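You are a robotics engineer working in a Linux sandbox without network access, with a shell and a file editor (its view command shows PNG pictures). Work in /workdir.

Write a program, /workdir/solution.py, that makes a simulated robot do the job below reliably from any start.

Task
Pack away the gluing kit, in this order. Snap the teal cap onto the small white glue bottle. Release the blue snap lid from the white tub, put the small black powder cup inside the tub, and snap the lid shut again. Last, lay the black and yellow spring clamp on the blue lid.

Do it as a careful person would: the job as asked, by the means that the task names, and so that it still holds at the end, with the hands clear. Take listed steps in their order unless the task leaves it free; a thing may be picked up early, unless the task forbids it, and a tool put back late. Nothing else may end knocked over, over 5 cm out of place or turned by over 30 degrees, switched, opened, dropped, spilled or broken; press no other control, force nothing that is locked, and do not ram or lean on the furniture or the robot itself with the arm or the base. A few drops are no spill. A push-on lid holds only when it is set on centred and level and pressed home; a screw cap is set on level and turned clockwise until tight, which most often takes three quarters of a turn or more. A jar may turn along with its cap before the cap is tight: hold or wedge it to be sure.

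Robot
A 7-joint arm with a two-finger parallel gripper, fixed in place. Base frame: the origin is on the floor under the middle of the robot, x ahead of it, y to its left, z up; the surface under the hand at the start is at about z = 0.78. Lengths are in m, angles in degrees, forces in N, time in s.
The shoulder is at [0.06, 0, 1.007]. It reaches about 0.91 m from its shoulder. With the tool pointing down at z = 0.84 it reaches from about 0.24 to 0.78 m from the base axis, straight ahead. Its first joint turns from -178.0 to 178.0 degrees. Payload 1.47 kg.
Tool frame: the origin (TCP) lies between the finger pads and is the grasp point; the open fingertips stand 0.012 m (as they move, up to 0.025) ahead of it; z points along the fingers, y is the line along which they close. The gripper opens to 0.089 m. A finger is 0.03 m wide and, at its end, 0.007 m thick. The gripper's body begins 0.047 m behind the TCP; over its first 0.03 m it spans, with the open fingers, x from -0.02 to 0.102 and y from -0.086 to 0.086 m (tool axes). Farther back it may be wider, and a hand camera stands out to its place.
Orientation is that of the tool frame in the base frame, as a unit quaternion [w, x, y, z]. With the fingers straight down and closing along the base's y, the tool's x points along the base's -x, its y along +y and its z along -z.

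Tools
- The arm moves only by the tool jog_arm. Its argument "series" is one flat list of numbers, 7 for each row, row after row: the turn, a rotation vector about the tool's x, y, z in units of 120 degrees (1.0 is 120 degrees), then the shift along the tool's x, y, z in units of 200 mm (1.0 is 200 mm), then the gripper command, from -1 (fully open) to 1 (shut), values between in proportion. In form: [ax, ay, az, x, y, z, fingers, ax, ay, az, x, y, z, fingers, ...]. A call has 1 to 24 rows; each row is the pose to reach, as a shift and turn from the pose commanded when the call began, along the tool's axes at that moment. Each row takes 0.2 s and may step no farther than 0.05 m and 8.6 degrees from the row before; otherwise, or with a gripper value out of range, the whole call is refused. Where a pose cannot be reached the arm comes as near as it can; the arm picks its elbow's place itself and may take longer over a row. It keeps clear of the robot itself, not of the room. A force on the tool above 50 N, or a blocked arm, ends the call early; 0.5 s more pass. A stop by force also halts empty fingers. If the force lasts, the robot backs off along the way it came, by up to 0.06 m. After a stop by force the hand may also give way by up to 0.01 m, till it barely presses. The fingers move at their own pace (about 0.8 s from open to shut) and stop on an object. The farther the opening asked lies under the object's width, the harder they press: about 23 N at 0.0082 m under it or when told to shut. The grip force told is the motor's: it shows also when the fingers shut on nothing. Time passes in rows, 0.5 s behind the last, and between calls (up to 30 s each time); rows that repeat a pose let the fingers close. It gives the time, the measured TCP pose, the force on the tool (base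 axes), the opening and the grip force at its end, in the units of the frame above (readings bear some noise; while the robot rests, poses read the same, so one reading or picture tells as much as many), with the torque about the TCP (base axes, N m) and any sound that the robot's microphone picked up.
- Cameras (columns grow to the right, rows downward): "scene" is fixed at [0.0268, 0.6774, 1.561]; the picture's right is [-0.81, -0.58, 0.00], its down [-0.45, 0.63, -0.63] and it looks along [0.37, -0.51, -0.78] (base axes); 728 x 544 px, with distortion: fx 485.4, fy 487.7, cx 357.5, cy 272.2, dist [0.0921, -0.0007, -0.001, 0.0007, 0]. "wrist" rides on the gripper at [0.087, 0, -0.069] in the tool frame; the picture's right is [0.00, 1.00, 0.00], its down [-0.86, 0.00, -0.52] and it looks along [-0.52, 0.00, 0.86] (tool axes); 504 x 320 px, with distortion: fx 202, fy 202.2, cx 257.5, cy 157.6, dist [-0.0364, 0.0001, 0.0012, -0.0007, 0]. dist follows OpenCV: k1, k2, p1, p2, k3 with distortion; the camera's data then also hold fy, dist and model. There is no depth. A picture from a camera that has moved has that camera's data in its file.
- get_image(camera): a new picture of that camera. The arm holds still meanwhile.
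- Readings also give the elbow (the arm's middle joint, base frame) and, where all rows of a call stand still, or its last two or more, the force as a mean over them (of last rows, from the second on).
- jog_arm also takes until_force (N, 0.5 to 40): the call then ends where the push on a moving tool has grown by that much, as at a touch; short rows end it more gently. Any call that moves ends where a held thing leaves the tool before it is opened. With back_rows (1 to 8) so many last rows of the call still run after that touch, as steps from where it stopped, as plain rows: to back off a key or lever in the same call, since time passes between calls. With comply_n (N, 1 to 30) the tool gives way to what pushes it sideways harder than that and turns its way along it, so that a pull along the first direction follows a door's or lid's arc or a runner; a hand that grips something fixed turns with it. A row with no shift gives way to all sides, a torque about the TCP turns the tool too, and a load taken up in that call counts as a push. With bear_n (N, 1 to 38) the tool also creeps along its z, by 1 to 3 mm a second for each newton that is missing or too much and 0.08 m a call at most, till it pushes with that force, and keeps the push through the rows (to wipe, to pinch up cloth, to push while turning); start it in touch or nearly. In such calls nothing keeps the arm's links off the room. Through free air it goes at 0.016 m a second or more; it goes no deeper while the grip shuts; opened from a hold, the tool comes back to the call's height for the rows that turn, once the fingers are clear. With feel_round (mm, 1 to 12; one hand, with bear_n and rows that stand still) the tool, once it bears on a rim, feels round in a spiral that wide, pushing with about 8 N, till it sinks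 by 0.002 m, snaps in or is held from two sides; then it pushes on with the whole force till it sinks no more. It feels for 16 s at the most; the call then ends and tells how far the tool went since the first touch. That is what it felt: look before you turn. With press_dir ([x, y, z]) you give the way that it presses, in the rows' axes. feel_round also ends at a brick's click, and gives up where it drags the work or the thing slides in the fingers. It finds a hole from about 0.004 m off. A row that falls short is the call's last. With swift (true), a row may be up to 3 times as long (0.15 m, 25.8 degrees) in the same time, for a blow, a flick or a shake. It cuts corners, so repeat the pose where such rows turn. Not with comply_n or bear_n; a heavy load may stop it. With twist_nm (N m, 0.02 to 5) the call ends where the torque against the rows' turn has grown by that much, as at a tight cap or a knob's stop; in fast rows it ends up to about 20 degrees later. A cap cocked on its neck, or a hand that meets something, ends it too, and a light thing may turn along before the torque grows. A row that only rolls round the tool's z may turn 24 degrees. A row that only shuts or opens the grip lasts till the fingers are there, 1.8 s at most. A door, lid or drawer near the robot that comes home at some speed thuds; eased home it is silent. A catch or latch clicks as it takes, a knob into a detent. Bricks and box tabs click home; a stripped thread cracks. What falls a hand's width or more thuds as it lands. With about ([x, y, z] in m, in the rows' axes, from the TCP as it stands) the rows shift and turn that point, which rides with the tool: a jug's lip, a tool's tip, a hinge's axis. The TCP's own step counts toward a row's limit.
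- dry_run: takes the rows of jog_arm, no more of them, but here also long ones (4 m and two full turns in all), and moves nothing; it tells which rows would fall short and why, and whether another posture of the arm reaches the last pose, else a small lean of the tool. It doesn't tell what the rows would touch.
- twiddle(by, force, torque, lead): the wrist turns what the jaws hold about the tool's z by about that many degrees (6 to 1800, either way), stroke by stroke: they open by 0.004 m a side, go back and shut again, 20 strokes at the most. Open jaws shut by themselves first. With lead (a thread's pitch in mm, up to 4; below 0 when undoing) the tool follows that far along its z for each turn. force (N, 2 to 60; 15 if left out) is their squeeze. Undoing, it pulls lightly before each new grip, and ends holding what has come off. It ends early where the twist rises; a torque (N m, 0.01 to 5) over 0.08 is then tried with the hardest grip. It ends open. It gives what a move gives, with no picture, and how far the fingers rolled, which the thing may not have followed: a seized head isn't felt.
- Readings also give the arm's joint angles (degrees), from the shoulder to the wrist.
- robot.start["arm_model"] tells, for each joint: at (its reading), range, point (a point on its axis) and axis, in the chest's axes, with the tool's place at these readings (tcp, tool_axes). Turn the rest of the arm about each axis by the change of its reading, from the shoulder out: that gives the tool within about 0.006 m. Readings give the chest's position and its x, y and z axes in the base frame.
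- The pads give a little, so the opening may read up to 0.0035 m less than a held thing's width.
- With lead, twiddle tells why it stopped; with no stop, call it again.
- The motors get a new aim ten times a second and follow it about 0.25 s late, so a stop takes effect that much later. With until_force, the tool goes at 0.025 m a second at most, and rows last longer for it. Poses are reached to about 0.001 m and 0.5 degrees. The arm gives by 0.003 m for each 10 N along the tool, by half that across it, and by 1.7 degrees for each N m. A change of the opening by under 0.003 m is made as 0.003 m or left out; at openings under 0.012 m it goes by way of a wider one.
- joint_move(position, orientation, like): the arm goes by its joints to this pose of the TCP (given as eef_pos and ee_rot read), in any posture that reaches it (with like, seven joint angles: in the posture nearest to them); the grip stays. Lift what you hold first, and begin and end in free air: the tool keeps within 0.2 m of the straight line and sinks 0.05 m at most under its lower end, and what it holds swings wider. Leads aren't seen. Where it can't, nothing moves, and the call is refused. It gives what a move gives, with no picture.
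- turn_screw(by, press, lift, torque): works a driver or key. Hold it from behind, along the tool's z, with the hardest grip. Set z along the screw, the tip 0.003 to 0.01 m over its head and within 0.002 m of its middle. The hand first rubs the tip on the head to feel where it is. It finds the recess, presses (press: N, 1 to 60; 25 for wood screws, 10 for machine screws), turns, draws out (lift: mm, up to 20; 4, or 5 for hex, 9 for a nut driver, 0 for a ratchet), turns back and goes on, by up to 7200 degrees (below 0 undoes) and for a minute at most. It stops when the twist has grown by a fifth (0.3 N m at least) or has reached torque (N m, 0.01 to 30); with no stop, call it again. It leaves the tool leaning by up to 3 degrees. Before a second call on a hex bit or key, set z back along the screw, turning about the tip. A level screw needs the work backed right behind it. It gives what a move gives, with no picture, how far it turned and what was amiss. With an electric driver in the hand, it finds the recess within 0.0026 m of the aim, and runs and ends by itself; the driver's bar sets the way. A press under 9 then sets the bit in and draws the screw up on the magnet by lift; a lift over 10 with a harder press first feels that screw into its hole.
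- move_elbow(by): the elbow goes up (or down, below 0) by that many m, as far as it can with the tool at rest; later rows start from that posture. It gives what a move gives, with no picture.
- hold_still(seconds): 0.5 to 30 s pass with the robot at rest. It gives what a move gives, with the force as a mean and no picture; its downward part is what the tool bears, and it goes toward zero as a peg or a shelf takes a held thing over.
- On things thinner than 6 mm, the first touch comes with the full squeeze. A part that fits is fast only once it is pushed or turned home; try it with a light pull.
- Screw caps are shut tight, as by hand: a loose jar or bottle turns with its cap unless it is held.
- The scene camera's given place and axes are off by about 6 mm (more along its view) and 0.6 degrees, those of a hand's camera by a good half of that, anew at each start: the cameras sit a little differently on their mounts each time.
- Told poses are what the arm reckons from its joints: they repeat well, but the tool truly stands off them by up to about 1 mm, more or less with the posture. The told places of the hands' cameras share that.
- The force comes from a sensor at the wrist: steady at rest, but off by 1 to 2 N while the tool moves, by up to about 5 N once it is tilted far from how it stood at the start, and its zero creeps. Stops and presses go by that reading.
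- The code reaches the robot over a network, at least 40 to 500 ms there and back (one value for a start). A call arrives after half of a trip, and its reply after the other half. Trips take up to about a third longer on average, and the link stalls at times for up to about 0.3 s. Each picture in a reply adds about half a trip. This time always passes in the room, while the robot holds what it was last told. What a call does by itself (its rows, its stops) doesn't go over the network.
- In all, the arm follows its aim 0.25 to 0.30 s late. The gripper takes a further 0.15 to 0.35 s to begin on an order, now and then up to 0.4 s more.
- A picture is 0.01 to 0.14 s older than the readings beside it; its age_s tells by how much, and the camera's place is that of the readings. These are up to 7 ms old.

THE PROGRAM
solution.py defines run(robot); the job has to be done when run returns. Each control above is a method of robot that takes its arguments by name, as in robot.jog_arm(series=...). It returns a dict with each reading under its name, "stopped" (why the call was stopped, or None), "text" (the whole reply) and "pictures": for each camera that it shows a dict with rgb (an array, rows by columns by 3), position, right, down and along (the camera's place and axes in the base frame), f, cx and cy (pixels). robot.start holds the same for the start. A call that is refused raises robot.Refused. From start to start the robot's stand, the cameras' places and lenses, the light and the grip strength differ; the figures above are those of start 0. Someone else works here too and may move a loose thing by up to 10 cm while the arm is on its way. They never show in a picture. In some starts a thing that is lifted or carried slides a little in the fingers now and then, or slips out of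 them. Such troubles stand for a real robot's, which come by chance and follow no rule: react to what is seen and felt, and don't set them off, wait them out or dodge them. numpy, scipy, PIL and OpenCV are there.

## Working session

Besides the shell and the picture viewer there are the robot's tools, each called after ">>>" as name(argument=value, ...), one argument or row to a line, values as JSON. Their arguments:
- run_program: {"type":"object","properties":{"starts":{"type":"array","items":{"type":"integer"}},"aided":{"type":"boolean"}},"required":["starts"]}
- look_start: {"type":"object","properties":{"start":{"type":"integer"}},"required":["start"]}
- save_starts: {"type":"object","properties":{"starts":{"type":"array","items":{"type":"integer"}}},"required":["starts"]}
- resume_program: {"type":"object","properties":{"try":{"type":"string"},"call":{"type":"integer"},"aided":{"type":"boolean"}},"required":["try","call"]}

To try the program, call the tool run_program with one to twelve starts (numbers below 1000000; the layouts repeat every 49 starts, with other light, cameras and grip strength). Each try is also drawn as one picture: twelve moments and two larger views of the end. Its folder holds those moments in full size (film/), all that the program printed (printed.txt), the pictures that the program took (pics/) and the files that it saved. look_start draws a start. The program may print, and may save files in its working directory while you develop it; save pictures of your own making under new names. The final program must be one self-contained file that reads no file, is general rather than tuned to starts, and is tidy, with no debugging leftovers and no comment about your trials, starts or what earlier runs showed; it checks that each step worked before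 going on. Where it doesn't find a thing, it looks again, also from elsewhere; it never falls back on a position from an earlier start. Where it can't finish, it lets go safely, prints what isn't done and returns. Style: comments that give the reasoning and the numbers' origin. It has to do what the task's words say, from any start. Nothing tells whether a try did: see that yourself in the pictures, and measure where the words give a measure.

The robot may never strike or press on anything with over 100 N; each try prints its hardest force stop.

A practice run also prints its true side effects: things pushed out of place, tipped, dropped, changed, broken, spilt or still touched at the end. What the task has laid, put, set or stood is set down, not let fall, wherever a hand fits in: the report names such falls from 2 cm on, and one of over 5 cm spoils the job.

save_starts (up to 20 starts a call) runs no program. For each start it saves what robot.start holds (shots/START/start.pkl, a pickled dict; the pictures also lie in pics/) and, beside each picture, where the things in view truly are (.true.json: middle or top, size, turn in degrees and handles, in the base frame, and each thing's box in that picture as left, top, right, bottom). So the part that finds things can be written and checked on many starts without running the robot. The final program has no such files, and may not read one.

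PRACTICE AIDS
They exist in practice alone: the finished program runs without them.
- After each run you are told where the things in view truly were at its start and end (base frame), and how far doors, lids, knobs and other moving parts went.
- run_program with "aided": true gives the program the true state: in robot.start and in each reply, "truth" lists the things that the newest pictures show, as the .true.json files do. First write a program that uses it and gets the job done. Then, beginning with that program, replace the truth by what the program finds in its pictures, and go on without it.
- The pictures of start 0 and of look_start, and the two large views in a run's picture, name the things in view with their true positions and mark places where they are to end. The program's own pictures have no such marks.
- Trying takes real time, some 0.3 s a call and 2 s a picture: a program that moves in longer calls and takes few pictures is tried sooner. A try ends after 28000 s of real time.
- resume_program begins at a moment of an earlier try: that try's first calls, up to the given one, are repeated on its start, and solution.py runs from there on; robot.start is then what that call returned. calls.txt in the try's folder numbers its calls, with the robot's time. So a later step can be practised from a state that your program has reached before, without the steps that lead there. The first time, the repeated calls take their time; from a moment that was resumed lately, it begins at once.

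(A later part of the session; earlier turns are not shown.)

```bash
cd /workdir && ls && cat src/arm.py
```

```text
last.sh
lib0.py
mont.py
pics
runs
shots
solution.py
src
start0
tab.py
import cv2
import numpy as np
from scipy.optimize import least_squares
from scipy.spatial.transform import Rotation

UP = np.array([0.0, 0.0, 1.0])
STILL = np.zeros(3)
WIDE = 0.089
BASE_AXIS = np.array([0.06, 0.0])

class Trouble(Exception):
    pass

def heading(yaw):
    return np.array([np.cos(np.radians(yaw)), np.sin(np.radians(yaw)), 0.0])

def attitude(yaw, pitch=0.0):
    return Rotation.from_euler("yz", [-pitch, yaw], degrees=True).as_matrix() @ np.diag([-1.0, 1.0, -1.0])

def azimuth(p):
    return np.degrees(np.arctan2(p[1] - BASE_AXIS[1], p[0] - BASE_AXIS[0]))

def at(p, z):
    return np.array([p[0], p[1], z])

class Arm:
    def __init__(self, robot):
        self.robot = robot
        self.opening = WIDE
        self.read(robot.start)
        self.yaw = self.pitch = 0.0

    def read(self, reply):
        self.reply = reply
        self.p = np.array(reply["eef_pos"])
        self.R = Rotation.from_quat(np.roll(reply["ee_rot"], -1)).as_matrix()
        self.width = reply["grip_width"]

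    def heard(self, sound):
        return any(line.startswith("heard") and sound in line for line in self.reply["text"].splitlines())

    def series(self, rows):
        fingers = float(np.clip(1 - 2 * self.opening / WIDE, -1, 1))
        return [float(x) for turn, shift in rows
                for x in (*self.R.T @ turn / 120, *self.R.T @ shift / 0.2, fingers)]

    def jog(self, rows, **options):
        self.read(self.robot.jog_arm(series=self.series(rows), **options))
        return self.reply["stopped"]

    def row_to(self, p, yaw, pitch):
        return Rotation.from_matrix(attitude(yaw, pitch) @ self.R.T).as_rotvec(degrees=True), p - self.p

    def unfold(self, p, yaw):
        az = azimuth(p)
        self.yaw, self.pitch = az + (yaw - az) % 360, 0.0
        quat = np.roll(Rotation.from_matrix(attitude(yaw)).as_quat(), 1)
        like = [az, 0, 0, 100, 0, 85, 180 - (self.yaw - az)]
        self.read(self.robot.joint_move(position=list(map(float, p)), orientation=list(map(float, quat)), like=list(map(float, like))))

    def move(self, p, yaw=None, pitch=None, step=0.04, within=0.003, **options):
        az = azimuth(p)
        goal = np.array([*p, self.yaw if yaw is None else az + (yaw - az) % 360, self.pitch if pitch is None else pitch])
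        tries = 0
        while tries < 3:
            start = np.array([*self.p, self.yaw, self.pitch])
            way = goal - start
            count = int(np.ceil(max(1, np.linalg.norm(way[:3]) / step, np.hypot(*way[3:]) / 7.5)))
            poses = [start + way * (i + 1) / count for i in range(min(count, 22))]
            rows = [self.row_to(q[:3], *q[3:]) for q in poses]
            stopped = self.jog(rows + rows[-1:] * (within < 0.002), **options)
            self.yaw, self.pitch = poses[-1][3:]
            if stopped:
                return True
            if np.linalg.norm(self.p - poses[-1][:3]) > 0.02:
                raise Trouble("out of reach")
            if count <= 22:
                tries += 1
                if np.linalg.norm(self.p - p) < within:
                    break
        return False

    def place(self, p, yaw=None, pitch=None, step=0.04):
        return self.move(p, yaw, pitch, step, within=0.0006)

    def feel(self, p, force=2.0):
        return self.move(p, step=0.004, until_force=force)

    def grip(self, opening):
        self.opening = opening
        self.jog([(STILL, STILL)])

    def press(self):
        start = self.p.copy()
        for force in range(6, 39, 4):
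            self.jog([(STILL, at(start - self.p, 0))] * 5, bear_n=force)
            snapped = self.heard("snap")
            if snapped or force > 30:
                self.note('press %d' % force)
            if snapped:
                break
        self.jog([(STILL, STILL)] * 8, bear_n=1)
        self.note('eased')
        return snapped
```

```bash
cd /workdir && cat src/aided.py && cat mont.py last.sh && ls runs | tail -30
```

```text
import json
_log = open('log.txt', 'w', buffering=1)
_print = print
def print(*a): _print(*a, file=_log)
class Dev:
    def __init__(s, robot):
        s.robot = robot; s.T = {}; s.log = []; s.n = 0
        s.arm = a = Arm(robot); s.see(robot.start)
        rd = a.read
        def read(r): rd(r); s.see(r)
        a.read = read; a.note = s.note
        s.rng = np.random.default_rng(int(robot.start['eef_pos'][0]*1e4))
    def see(s, r):
        h=[x for x in r['text'].split('\n') if x.startswith('heard') or 'left the tool' in x]
        if h: print('SOUND', r.get('time_s'), h)
        for t in r.get('truth') or []:
            if 'yaw' not in t or 'size' not in t or 'jar' in t['name']: continue
            o = s.T.get(t['name'])
            if o and np.linalg.norm(np.subtract(o['centre'], t['centre'])) > .012 and np.linalg.norm(np.subtract(o['centre'], s.arm.p)) > .09 and getattr(s,'held',None)!=t['name'] and t['centre'][2]<.85 and abs(o['centre'][2]-t['centre'][2])<.003:
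                print('MOVED', t['name'], o['centre'], t['centre'], o['yaw'], t['yaw'], 't', r.get('time_s'), 'hand', s.arm.p)
            s.T[t['name']] = t
    def xy(s, n): return np.array(s.T[n]['centre'])*[1,1,0]
    def pic(s, tag, cam='wrist'):
        r = s.robot.get_image(camera=cam); s.see(r); p = r['pictures'][cam]; s.n += 1
        name = 'v%02d_%s' % (s.n, tag)
        cv2.imwrite(name + '.png', p['rgb'][..., ::-1])
        s.log.append(dict(name=name, tag=tag, cam={k: np.array(v).tolist() for k, v in p.items() if k != 'rgb'}, p=s.arm.p.tolist(), R=s.arm.R.tolist(), width=s.arm.width, yaw=s.arm.yaw, pitch=s.arm.pitch, T={k: {a: v[a] for a in ('centre','yaw','tilt')} for k, v in s.T.items()}))
        json.dump(s.log, open('views.json', 'w'))
    def note(s, tag, *names):
        l = s.arm.reply
        extra=[x[:60] for x in l['text'].split('\n') if not x.startswith(('time_s','eef_pos','ee_rot','wrist_force','torque','grip_width','grasp_force','joint angles','elbow','chest','joints allow','mean force'))]
        print(tag, 't', l['time_s'], 'p', l['eef_pos'], 'F', l['wrist_force'], 'T', l['torque'], 'w', l['grip_width'], l['grasp_force'], '|', ' '.join('%s %s t%s' % (n[-3:], s.T[n]['centre'], s.T[n]['tilt']) for n in s.watch), extra or '')
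    def room(s, p, yaw, pitch, w, skip):
        S = [(0,y*(w/2+.004),.008,.016) for y in (-1,1)]+[(0,y*(w/2+.012),-.02,.02) for y in (-1,1)]+[(0,y*(w/2+.022),-.055,.024) for y in (-1,1)]+[(0,0,-.1,.055),(0,0,-.16,.05),(.087,0,-.072,.028),(0,0,-.22,.06),(0,0,-.28,.075)]
        S = np.array(S); C = p + S[:, :3] @ attitude(yaw, pitch).T; best = 1
        for n, t in s.T.items():
            if n in skip: continue
            r = max(t['size'][:2]) / 2 * (1.15 if abs(t['size'][0]-t['size'][1])>.01 else 1)
            d = np.hypot(np.maximum(0, np.linalg.norm(C[:, :2] - t['centre'][:2], axis=1) - r), np.maximum(0, C[:, 2] - t['foot_top_z'][1])) - S[:, 3]
            best = min(best, d.min())
        return best
    def pick(s, opts, f):
        sc = [min(f(o), .02) for o in opts]
        return opts[int(np.argmax(sc))]
    def yaws(s, p): return list(azimuth(p) + s.rng.permutation(np.arange(50, 311, 20)))

CAP,BOT,TUB,LID,CUP,CLA='glue cap','instant glue bottle','soda tub','tub lid','small powder cup','spring clamp'
def run(robot):
    d = Dev(robot); a = d.arm; Z = .78; d.watch = ()
    if LID not in d.T: d.pic('scene','scene')
    az0 = azimuth(d.xy(LID)) if LID in d.T else azimuth(a.p)
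    for k, da in enumerate((32, 0, -32)):
        az = az0 + da; p = at(BASE_AXIS, Z + .27) + heading(az) * .42
        if k == 0: a.unfold(p + UP*.03, az + 180); a.opening = 0
        a.move(p, az + 180, -25); d.pic('survey')
    # calibration
    for k, dy in enumerate((45, 135, 225, 315)):
        lid = d.xy(LID); y = azimuth(lid) + dy
        if k == 0: a.move(at(lid, Z + .2), y, 0); d.pic('lidhigh')
        a.place(at(lid, Z + (.125, .16)[k % 2]) + heading(y) * .045 + heading(y + 90) * (.03, .03, -.03, -.03)[k], y, 0); d.pic('calib')
    d.watch = (LID,); a.move(at(d.xy(LID), Z + .115)); a.feel(at(d.xy(LID), Z + .085)); d.note('lid touch'); a.move(at(a.p, Z + .16))
    # cap
    d.watch = (CAP, BOT); a.opening = .04
    y = d.pick(d.yaws(d.xy(CAP)), lambda y: d.room(at(d.xy(CAP), Z + .038), y, 0, .04, [CAP]))
    a.move(at(d.xy(CAP), Z + .16) + heading(y) * .02, y); d.pic('caphigh')
    a.move(at(d.xy(CAP), Z + .16)); a.place(at(d.xy(CAP), Z + .075)); d.pic('caplow')
    a.place(at(d.xy(CAP), Z + .06)); a.feel(at(d.xy(CAP), Z + .038)); a.place(at(d.xy(CAP), Z + .038)); d.pic('capat'); a.grip(0); d.note('cap grip'); d.held = CAP
    a.move(at(a.p, Z + .135), step=.02); d.pic('caphand'); d.note('cap up')
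    for side in (.05, -.05):
        a.place(at(d.xy(BOT), Z + .135) + heading(y + 90) * side + heading(y) * .01); d.pic('botside')
    a.place(at(d.xy(BOT), Z + .132)); d.pic('botover'); d.note('over')
    a.feel(at(d.xy(BOT), Z + .097), 3); d.note('touch'); ok = a.press(); print('CAP', ok)
    a.grip(.04); d.note('let go'); a.move(at(a.p, Z + .135)); d.pic('capped'); d.note('capped'); d.held = None
    a.move(at(a.p, Z + .17))
    # release
    d.watch = (TUB, LID); a.opening = WIDE; az = azimuth(d.xy(TUB))
    rel = d.pick([r * sg for r in (70, 80, 90, 60, 100, 110) for sg in d.rng.permutation([1, -1])], lambda r: min(d.room(at(d.xy(TUB), Z + .045) - heading(az + r) * b, az + r + 180, -78, WIDE, [TUB, LID]) for b in (.015, .09)))
    y = az + rel + 180; u = -heading(y); print('rel', rel)
    a.move(at(d.xy(TUB), Z + .16) - u * .03, y); d.pic('lidlook')
    R = attitude(y, -78); off = R @ [.015, 0, .0145]; corner = lambda: at(d.xy(TUB), Z + .063 - .002 - .026 * np.tan(np.radians(12))) + u * .004
    a.move(corner() - off - u * .075 + UP * .1, y, -78); a.place(corner() - off - u * .075); d.pic('lidside')
    a.place(corner() - off - u * .06); a.feel(corner() - off, 3); a.place(corner() - off); d.note('in'); a.grip(0); d.note('grip')
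    ok = False
    down = [float(x) for x in a.R.T @ -UP]
    a.jog([(STILL, STILL)] * 5, bear_n=6, press_dir=down); d.note('bear')
    for k in range(8):
        a.jog([(np.cross(UP, u) * .5 * (i + 1), STILL) for i in range(4)], bear_n=6 + 2 * max(0, k - 2), press_dir=[float(x) for x in a.R.T @ -UP], about=[.012, 0, .011]); a.pitch += 2
        if a.heard('pop'): ok = True; break
    print('POP', ok, k)
    a.jog([(np.cross(UP, u) * .5 * (i + 1), STILL) for i in range(16)], bear_n=6, press_dir=[float(x) for x in a.R.T @ -UP], about=[.012, 0, .011]); a.pitch += 8; d.note('lever on')
    a.grip(WIDE); d.note('open'); a.move(a.p - u * .075, step=.015); d.pic('popside'); d.note('out'); a.move(at(a.p, Z + .16))
    # lid off
    sg = d.rng.choice([-1, -1, 1]); print('grip side', sg)
    a.move(at(d.xy(LID), Z + .16), y, 0); d.pic('loose')
    def take(z, y):
        g = heading(y) * sg
        a.move(at(d.xy(LID), z + .05) + g * .043, y); d.pic('lidnear'); a.place(at(d.xy(LID), z + .02) + g * .043); a.feel(at(d.xy(LID), z) + g * .043); a.feel(at(d.xy(LID), z) + g * .031, 3); d.note('at lid'); a.grip(0); d.note('lid grip'); d.held = LID
    opts = [(d.xy(TUB) + heading(an) * r, yy) for r in (.125, .15) for an in (-25, 0, -45, 100, 125) for yy in d.yaws(d.xy(TUB))]
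    def sroom(o):
        sp, yy = o
        return min(d.room(at(sp, Z + .015) + heading(yy) * sg * .035, yy, 0, WIDE, [LID]), min(np.linalg.norm(sp[:2] - t['centre'][:2]) - .046 - max(t['size'][:2]) / 2 for n, t in d.T.items() if n != LID), d.room(at(d.xy(TUB), Z + .075) + heading(yy) * sg * .035, yy, 0, WIDE, [LID, TUB]))
    spot, yl = d.pick(opts, sroom); print('spot', spot, yl, sroom((spot, yl))); g = heading(yl) * sg
    a.move(at(a.p, Z + .16), yl); take(Z + .075, yl)
    a.move(at(a.p, Z + .105), step=.01); d.pic('lidhand'); d.note('lid up')
    a.move(at(spot, Z + .105) + g * .031); a.move(at(a.p, Z + .035)); a.feel(at(a.p, Z + .005)); d.note('lid set'); a.grip(WIDE); a.move(a.p + g * .008); a.move(at(a.p, Z + .16)); d.pic('lidparked'); d.note('parked'); d.held = None
    # cup
    d.watch = (CUP, TUB); a.opening = .022
    y = d.pick(d.yaws(d.xy(CUP)), lambda y: d.room(at(d.xy(CUP), Z + .044), y, 0, .036, [CUP]))
    a.move(at(d.xy(CUP), Z + .16) + heading(y) * .04, y); d.pic('cuphigh')
    a.move(at(d.xy(CUP), Z + .16)); a.place(at(d.xy(CUP), Z + .09)); d.pic('cuplow')
    a.place(at(d.xy(CUP), Z + .065)); a.feel(at(d.xy(CUP), Z + .0445)); a.grip(.036); d.note('spread'); d.held = CUP
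    a.move(at(a.p, Z + .128), step=.015); d.pic('cuphand'); d.note('cup up')
    a.move(at(d.xy(TUB), Z + .128) + heading(y) * .045, step=.025); d.pic('tublook'); a.place(at(d.xy(TUB), Z + .125)); d.pic('tubover'); d.note('over')
    a.feel(at(d.xy(TUB), Z + .04), 1.5); d.note('cup down'); a.grip(.022); a.move(at(a.p, Z + .135), step=.02); a.move(a.p + heading(y) * .06); d.pic('cupin'); d.note('cup in'); d.held = None
    # lid on
    d.watch = (LID, TUB); a.opening = WIDE; a.move(at(a.p, Z + .16))
    a.move(at(d.xy(LID), Z + .16) + g * .03, yl); d.pic('lidlook2'); take(Z + .016, yl)
    a.move(at(a.p, Z + .11), step=.02); d.pic('lidhand'); d.note('lid up'); off = at(a.p - d.xy(LID), 0)
    a.move(at(d.xy(TUB), Z + .11) + heading(yl) * .03); d.pic('tublook2')
    a.place(at(d.xy(TUB), Z + .092) + off); d.pic('lidover'); a.feel(at(d.xy(TUB), Z + .07) + off); d.note('lid down')
    a.grip(WIDE); a.move(a.p + g * .008); a.move(at(a.p, Z + .125)); a.move(at(d.xy(LID), Z + .125) + heading(yl) * .03); d.pic('lidon'); d.note('lid on'); d.held = None
    a.grip(0); a.place(at(d.xy(LID), Z + .11)); a.feel(at(d.xy(LID), Z + .09)); d.note('touch'); ok = a.press(); print('LID', ok)
    a.move(at(a.p, Z + .11)); a.feel(at(a.p, Z + .09)); d.note('retouch'); a.move(at(a.p, Z + .16))
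    # clamp
    d.watch = (CLA, LID); a.opening = .075
    def clamp(): y = d.T[CLA]['yaw']; return d.xy(CLA) - heading(y + 90) * .018, y
    c, yc = clamp(); y = yc + 180 * d.rng.integers(2); print('clamp yaw', y)
    a.move(at(c, Z + .18) + heading(y) * .05, y); d.pic('clamphigh'); c, yc = clamp(); grip = c + heading(yc) * .02
    a.move(at(grip, Z + .16)); a.place(at(grip, Z + .1)); d.pic('clamplow'); a.move(at(grip, Z + .06)); a.feel(at(grip, Z + .026), 3); a.grip(0); d.note('clamp grip'); d.held = CLA
    a.move(at(a.p, Z + .125), step=.02); d.pic('clamphand'); d.note('clamp up')
    a.move(at(d.xy(LID), Z + .125) + heading(y + 90) * .09 * np.sign(heading(y + 90) @ (a.p - d.xy(LID)))); d.pic('lidlook3')
    a.place(at(d.xy(LID), Z + .115) + heading(yc) * .02); d.pic('clampover'); a.feel(at(a.p, Z + .09)); d.note('laid'); a.grip(.075); a.move(at(a.p, Z + .18), step=.02); a.move(at(d.xy(LID), Z + .2) + heading(y) * .06); d.pic('end'); d.note('end')
import sys,cv2,numpy as np
# mont.py out cols scale files...
out,cols,sc=sys.argv[1],int(sys.argv[2]),float(sys.argv[3])
ims=[cv2.imread(f) for f in sys.argv[4:]]
ims=[cv2.resize(i,None,fx=sc,fy=sc,interpolation=cv2.INTER_CUBIC) for i in ims]
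for i,f in zip(ims,sys.argv[4:]): cv2.putText(i,'/'.join(f.split('/')[-2:]),(4,14),0,.45,(0,255,255),1)
h=max(i.shape[0] for i in ims); w=max(i.shape[1] for i in ims)
rows=-(-len(ims)//cols); M=np.zeros((rows*h,cols*w,3),np.uint8)
for k,i in enumerate(ims): M[k//cols*h:k//cols*h+i.shape[0],k%cols*w:k%cols*w+i.shape[1]]=i
cv2.imwrite(out,M)
#!/bin/bash
d=$(ls -d /workdir/runs/* | tail -${1:-1} | head -1); cat $d/log.txt 2>/dev/null || cat $d/printed.txt
005_start14
006_start14
007_start14
008_start14
009_start14
010_start14
011_start14
012_start14
013_start14
014_start14
015_start14
016_start14
017_start14
018_start14
019_start14
020_start12
021_start1
021_start2
022_start1
022_start2
023_start2
024_start2
025_start1
025_start2
025_start3
025_start4
025_start5
025_start6
026_start6
027_start6
```

```bash
cd /workdir && ls runs/025_start1 && cat runs/025_start1/log.txt | cut -c1-260 && python mont.py /tmp/m1.png 3 1.2 runs/025_start1/v0[1-9]*.png && python mont.py /tmp/m2.png 3 1.2 runs/025_start1/v1[0-8]*.png
```

```text
calls.txt
film
film.png
pics
printed.txt
solution.py
v01_survey.png
v02_survey.png
v03_survey.png
v04_lidhigh.png
v05_calib.png
v06_calib.png
v07_calib.png
v08_calib.png
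v09_caphigh.png
v10_caplow.png
v11_capat.png
v12_caphand.png
v13_botside.png
v14_botside.png
v15_botover.png
v16_capped.png
v17_lidlook.png
v18_lidside.png
v19_popside.png
v20_loose.png
v21_lidnear.png
v22_lidhand.png
v23_lidparked.png
v24_cuphigh.png
v25_cuplow.png
v26_cuphand.png
v27_tublook.png
v28_tubover.png
v29_cupin.png
v30_lidlook2.png
v31_lidnear.png
v32_lidhand.png
v33_tublook2.png
v34_lidover.png
v35_lidon.png
v36_clamphigh.png
v37_clamplow.png
v38_clamphand.png
v39_lidlook3.png
v40_clampover.png
v41_end.png
views.jsoncat: runs/025_start1/log.txt: No such file or directory
```

View /tmp/m1.png

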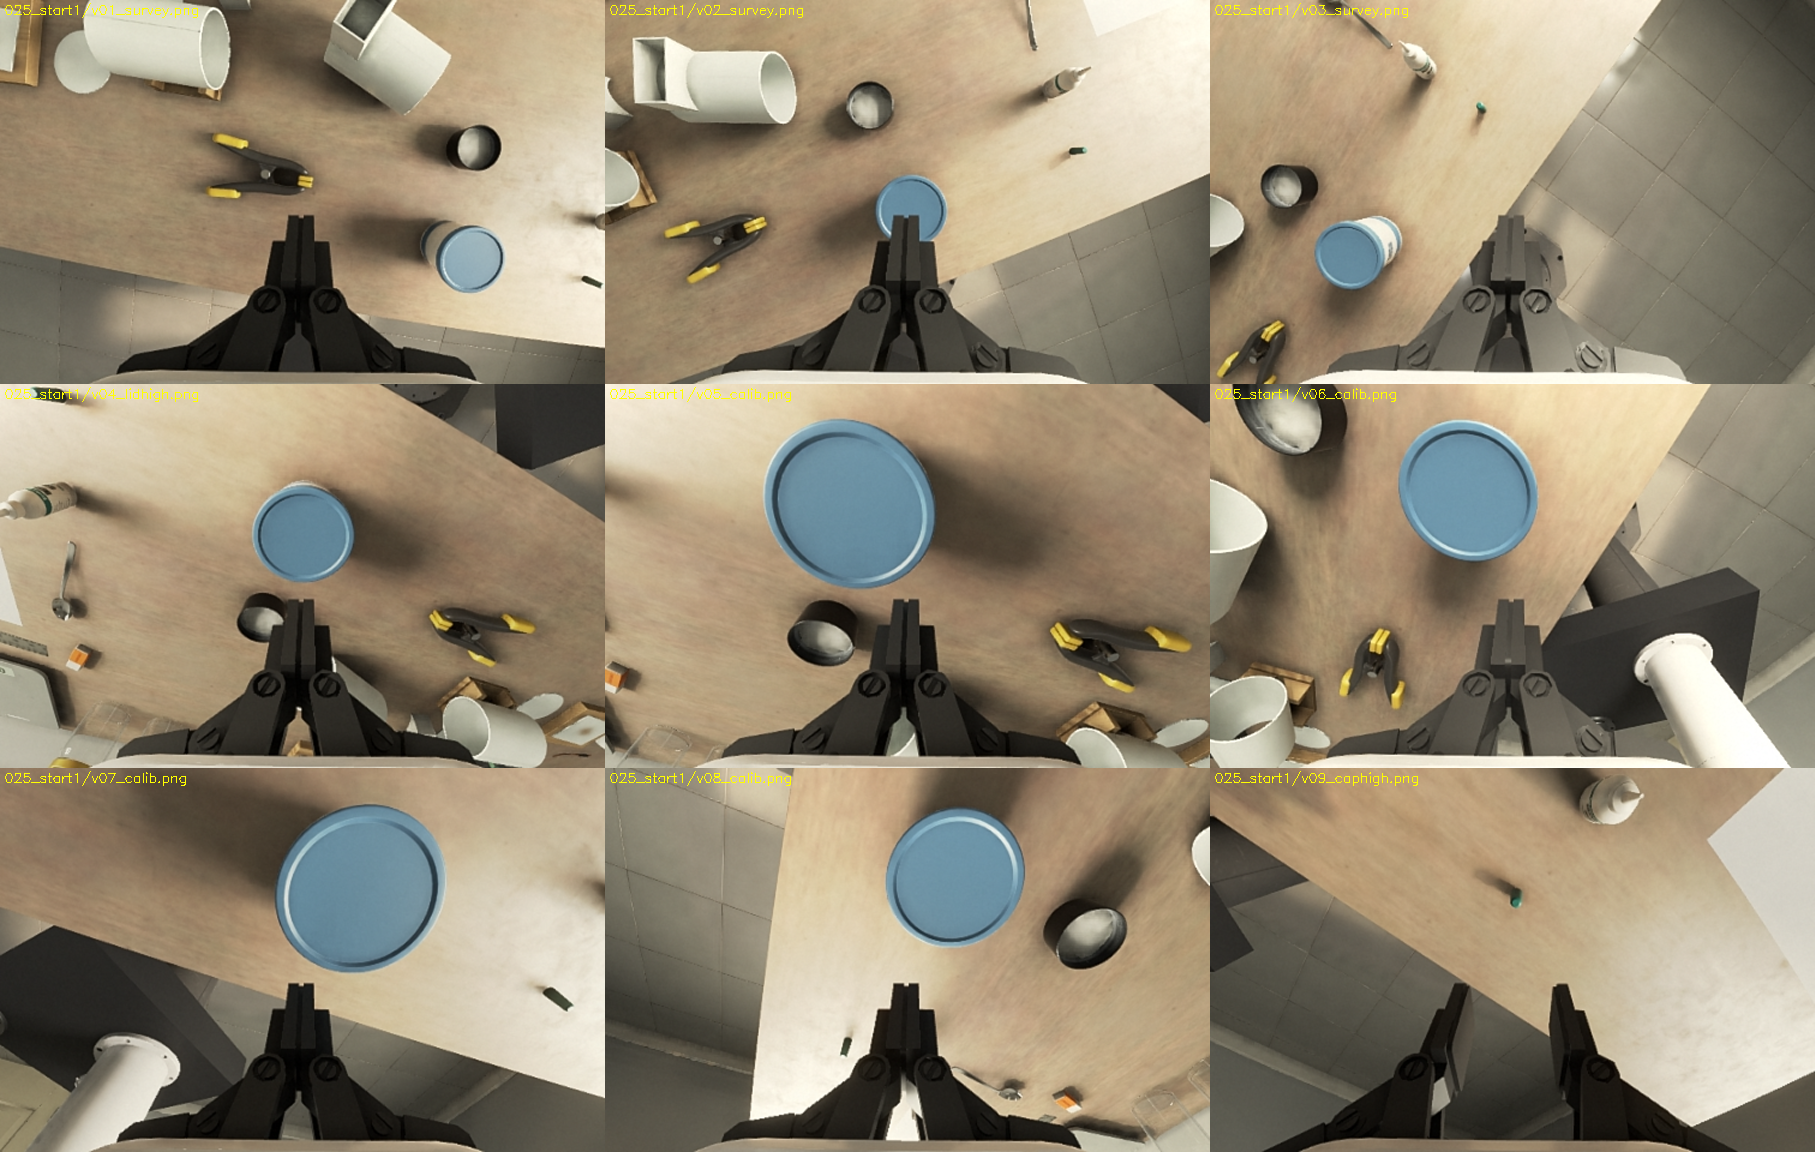

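View /tmp/m2.png

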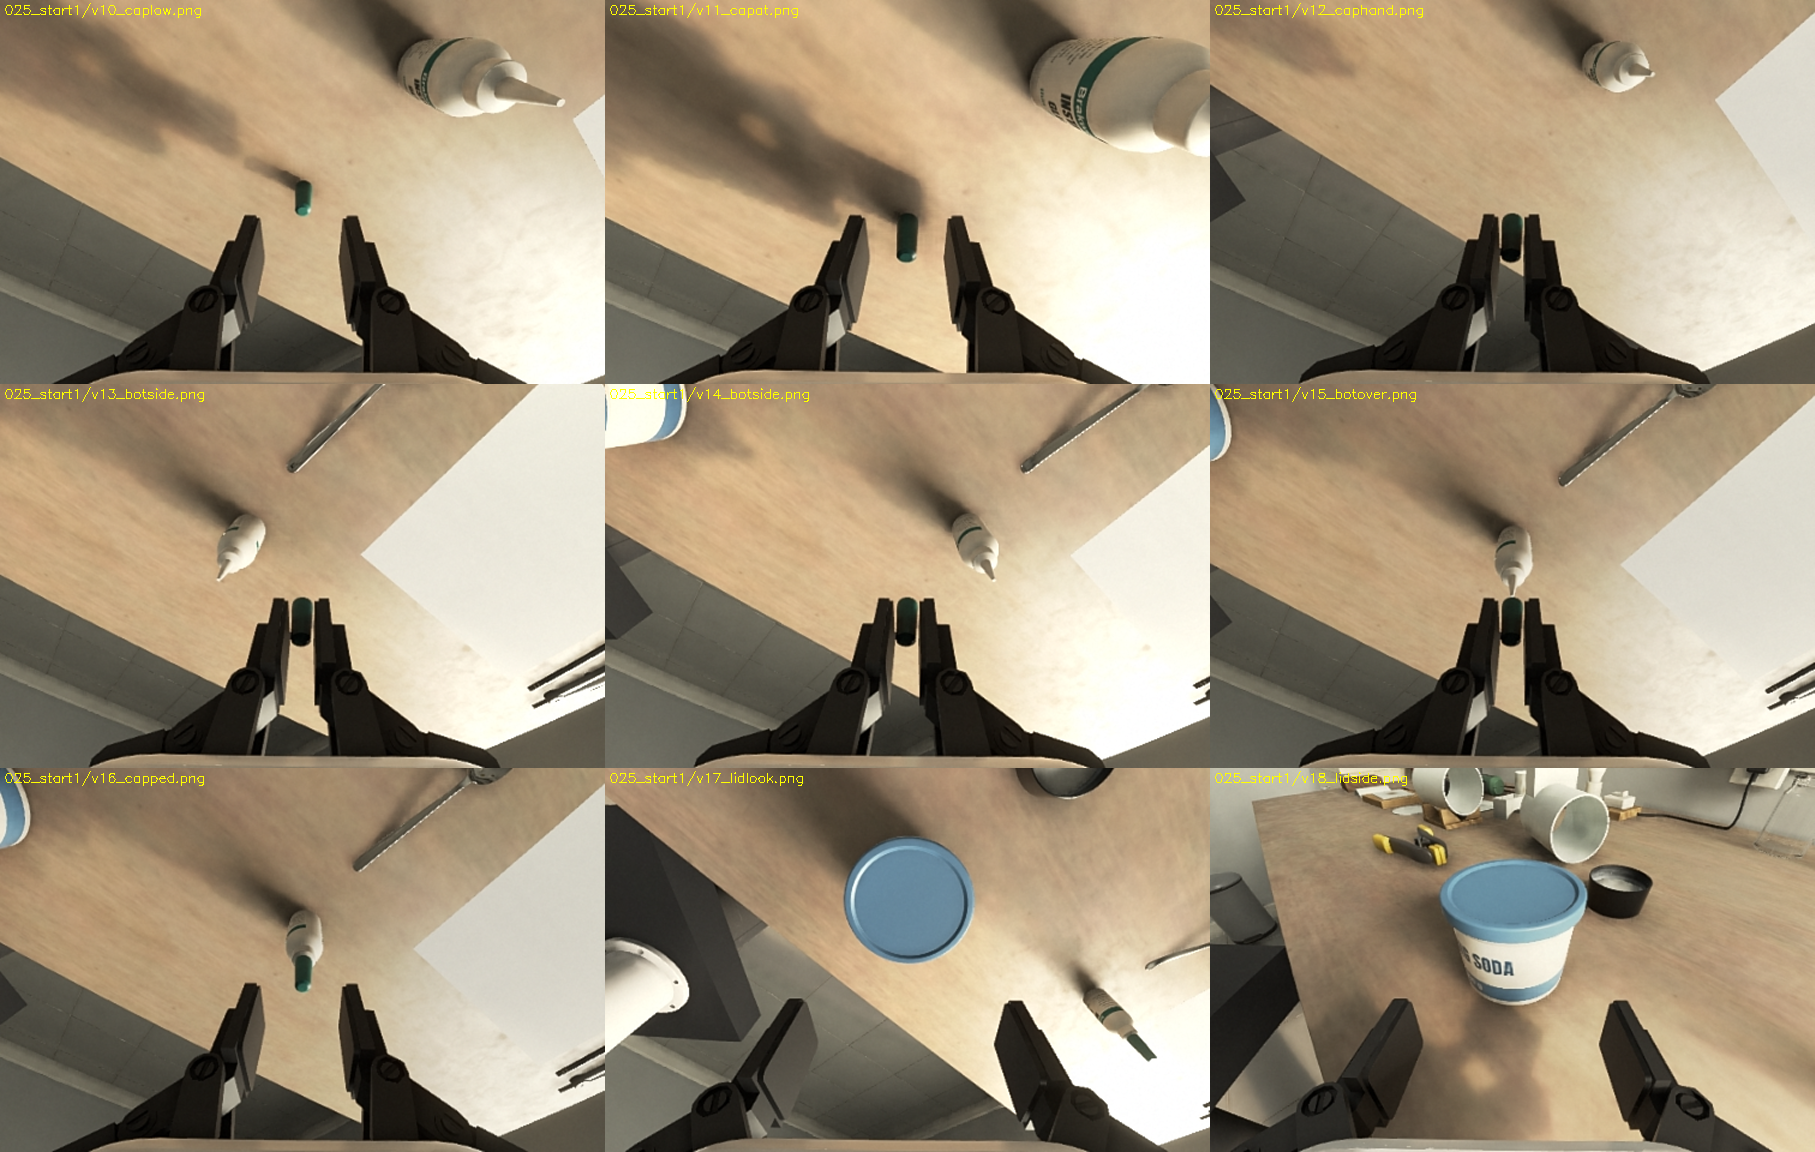

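```bash
cd /workdir && python mont.py /tmp/m3.png 4 0.95 runs/025_start1/v19*.png runs/025_start1/v2*.png runs/025_start1/v30*.png && python mont.py /tmp/m4.png 4 0.95 runs/025_start1/v3[1-9]*.png runs/025_start1/v4*.png
```

```text
(no output)
```

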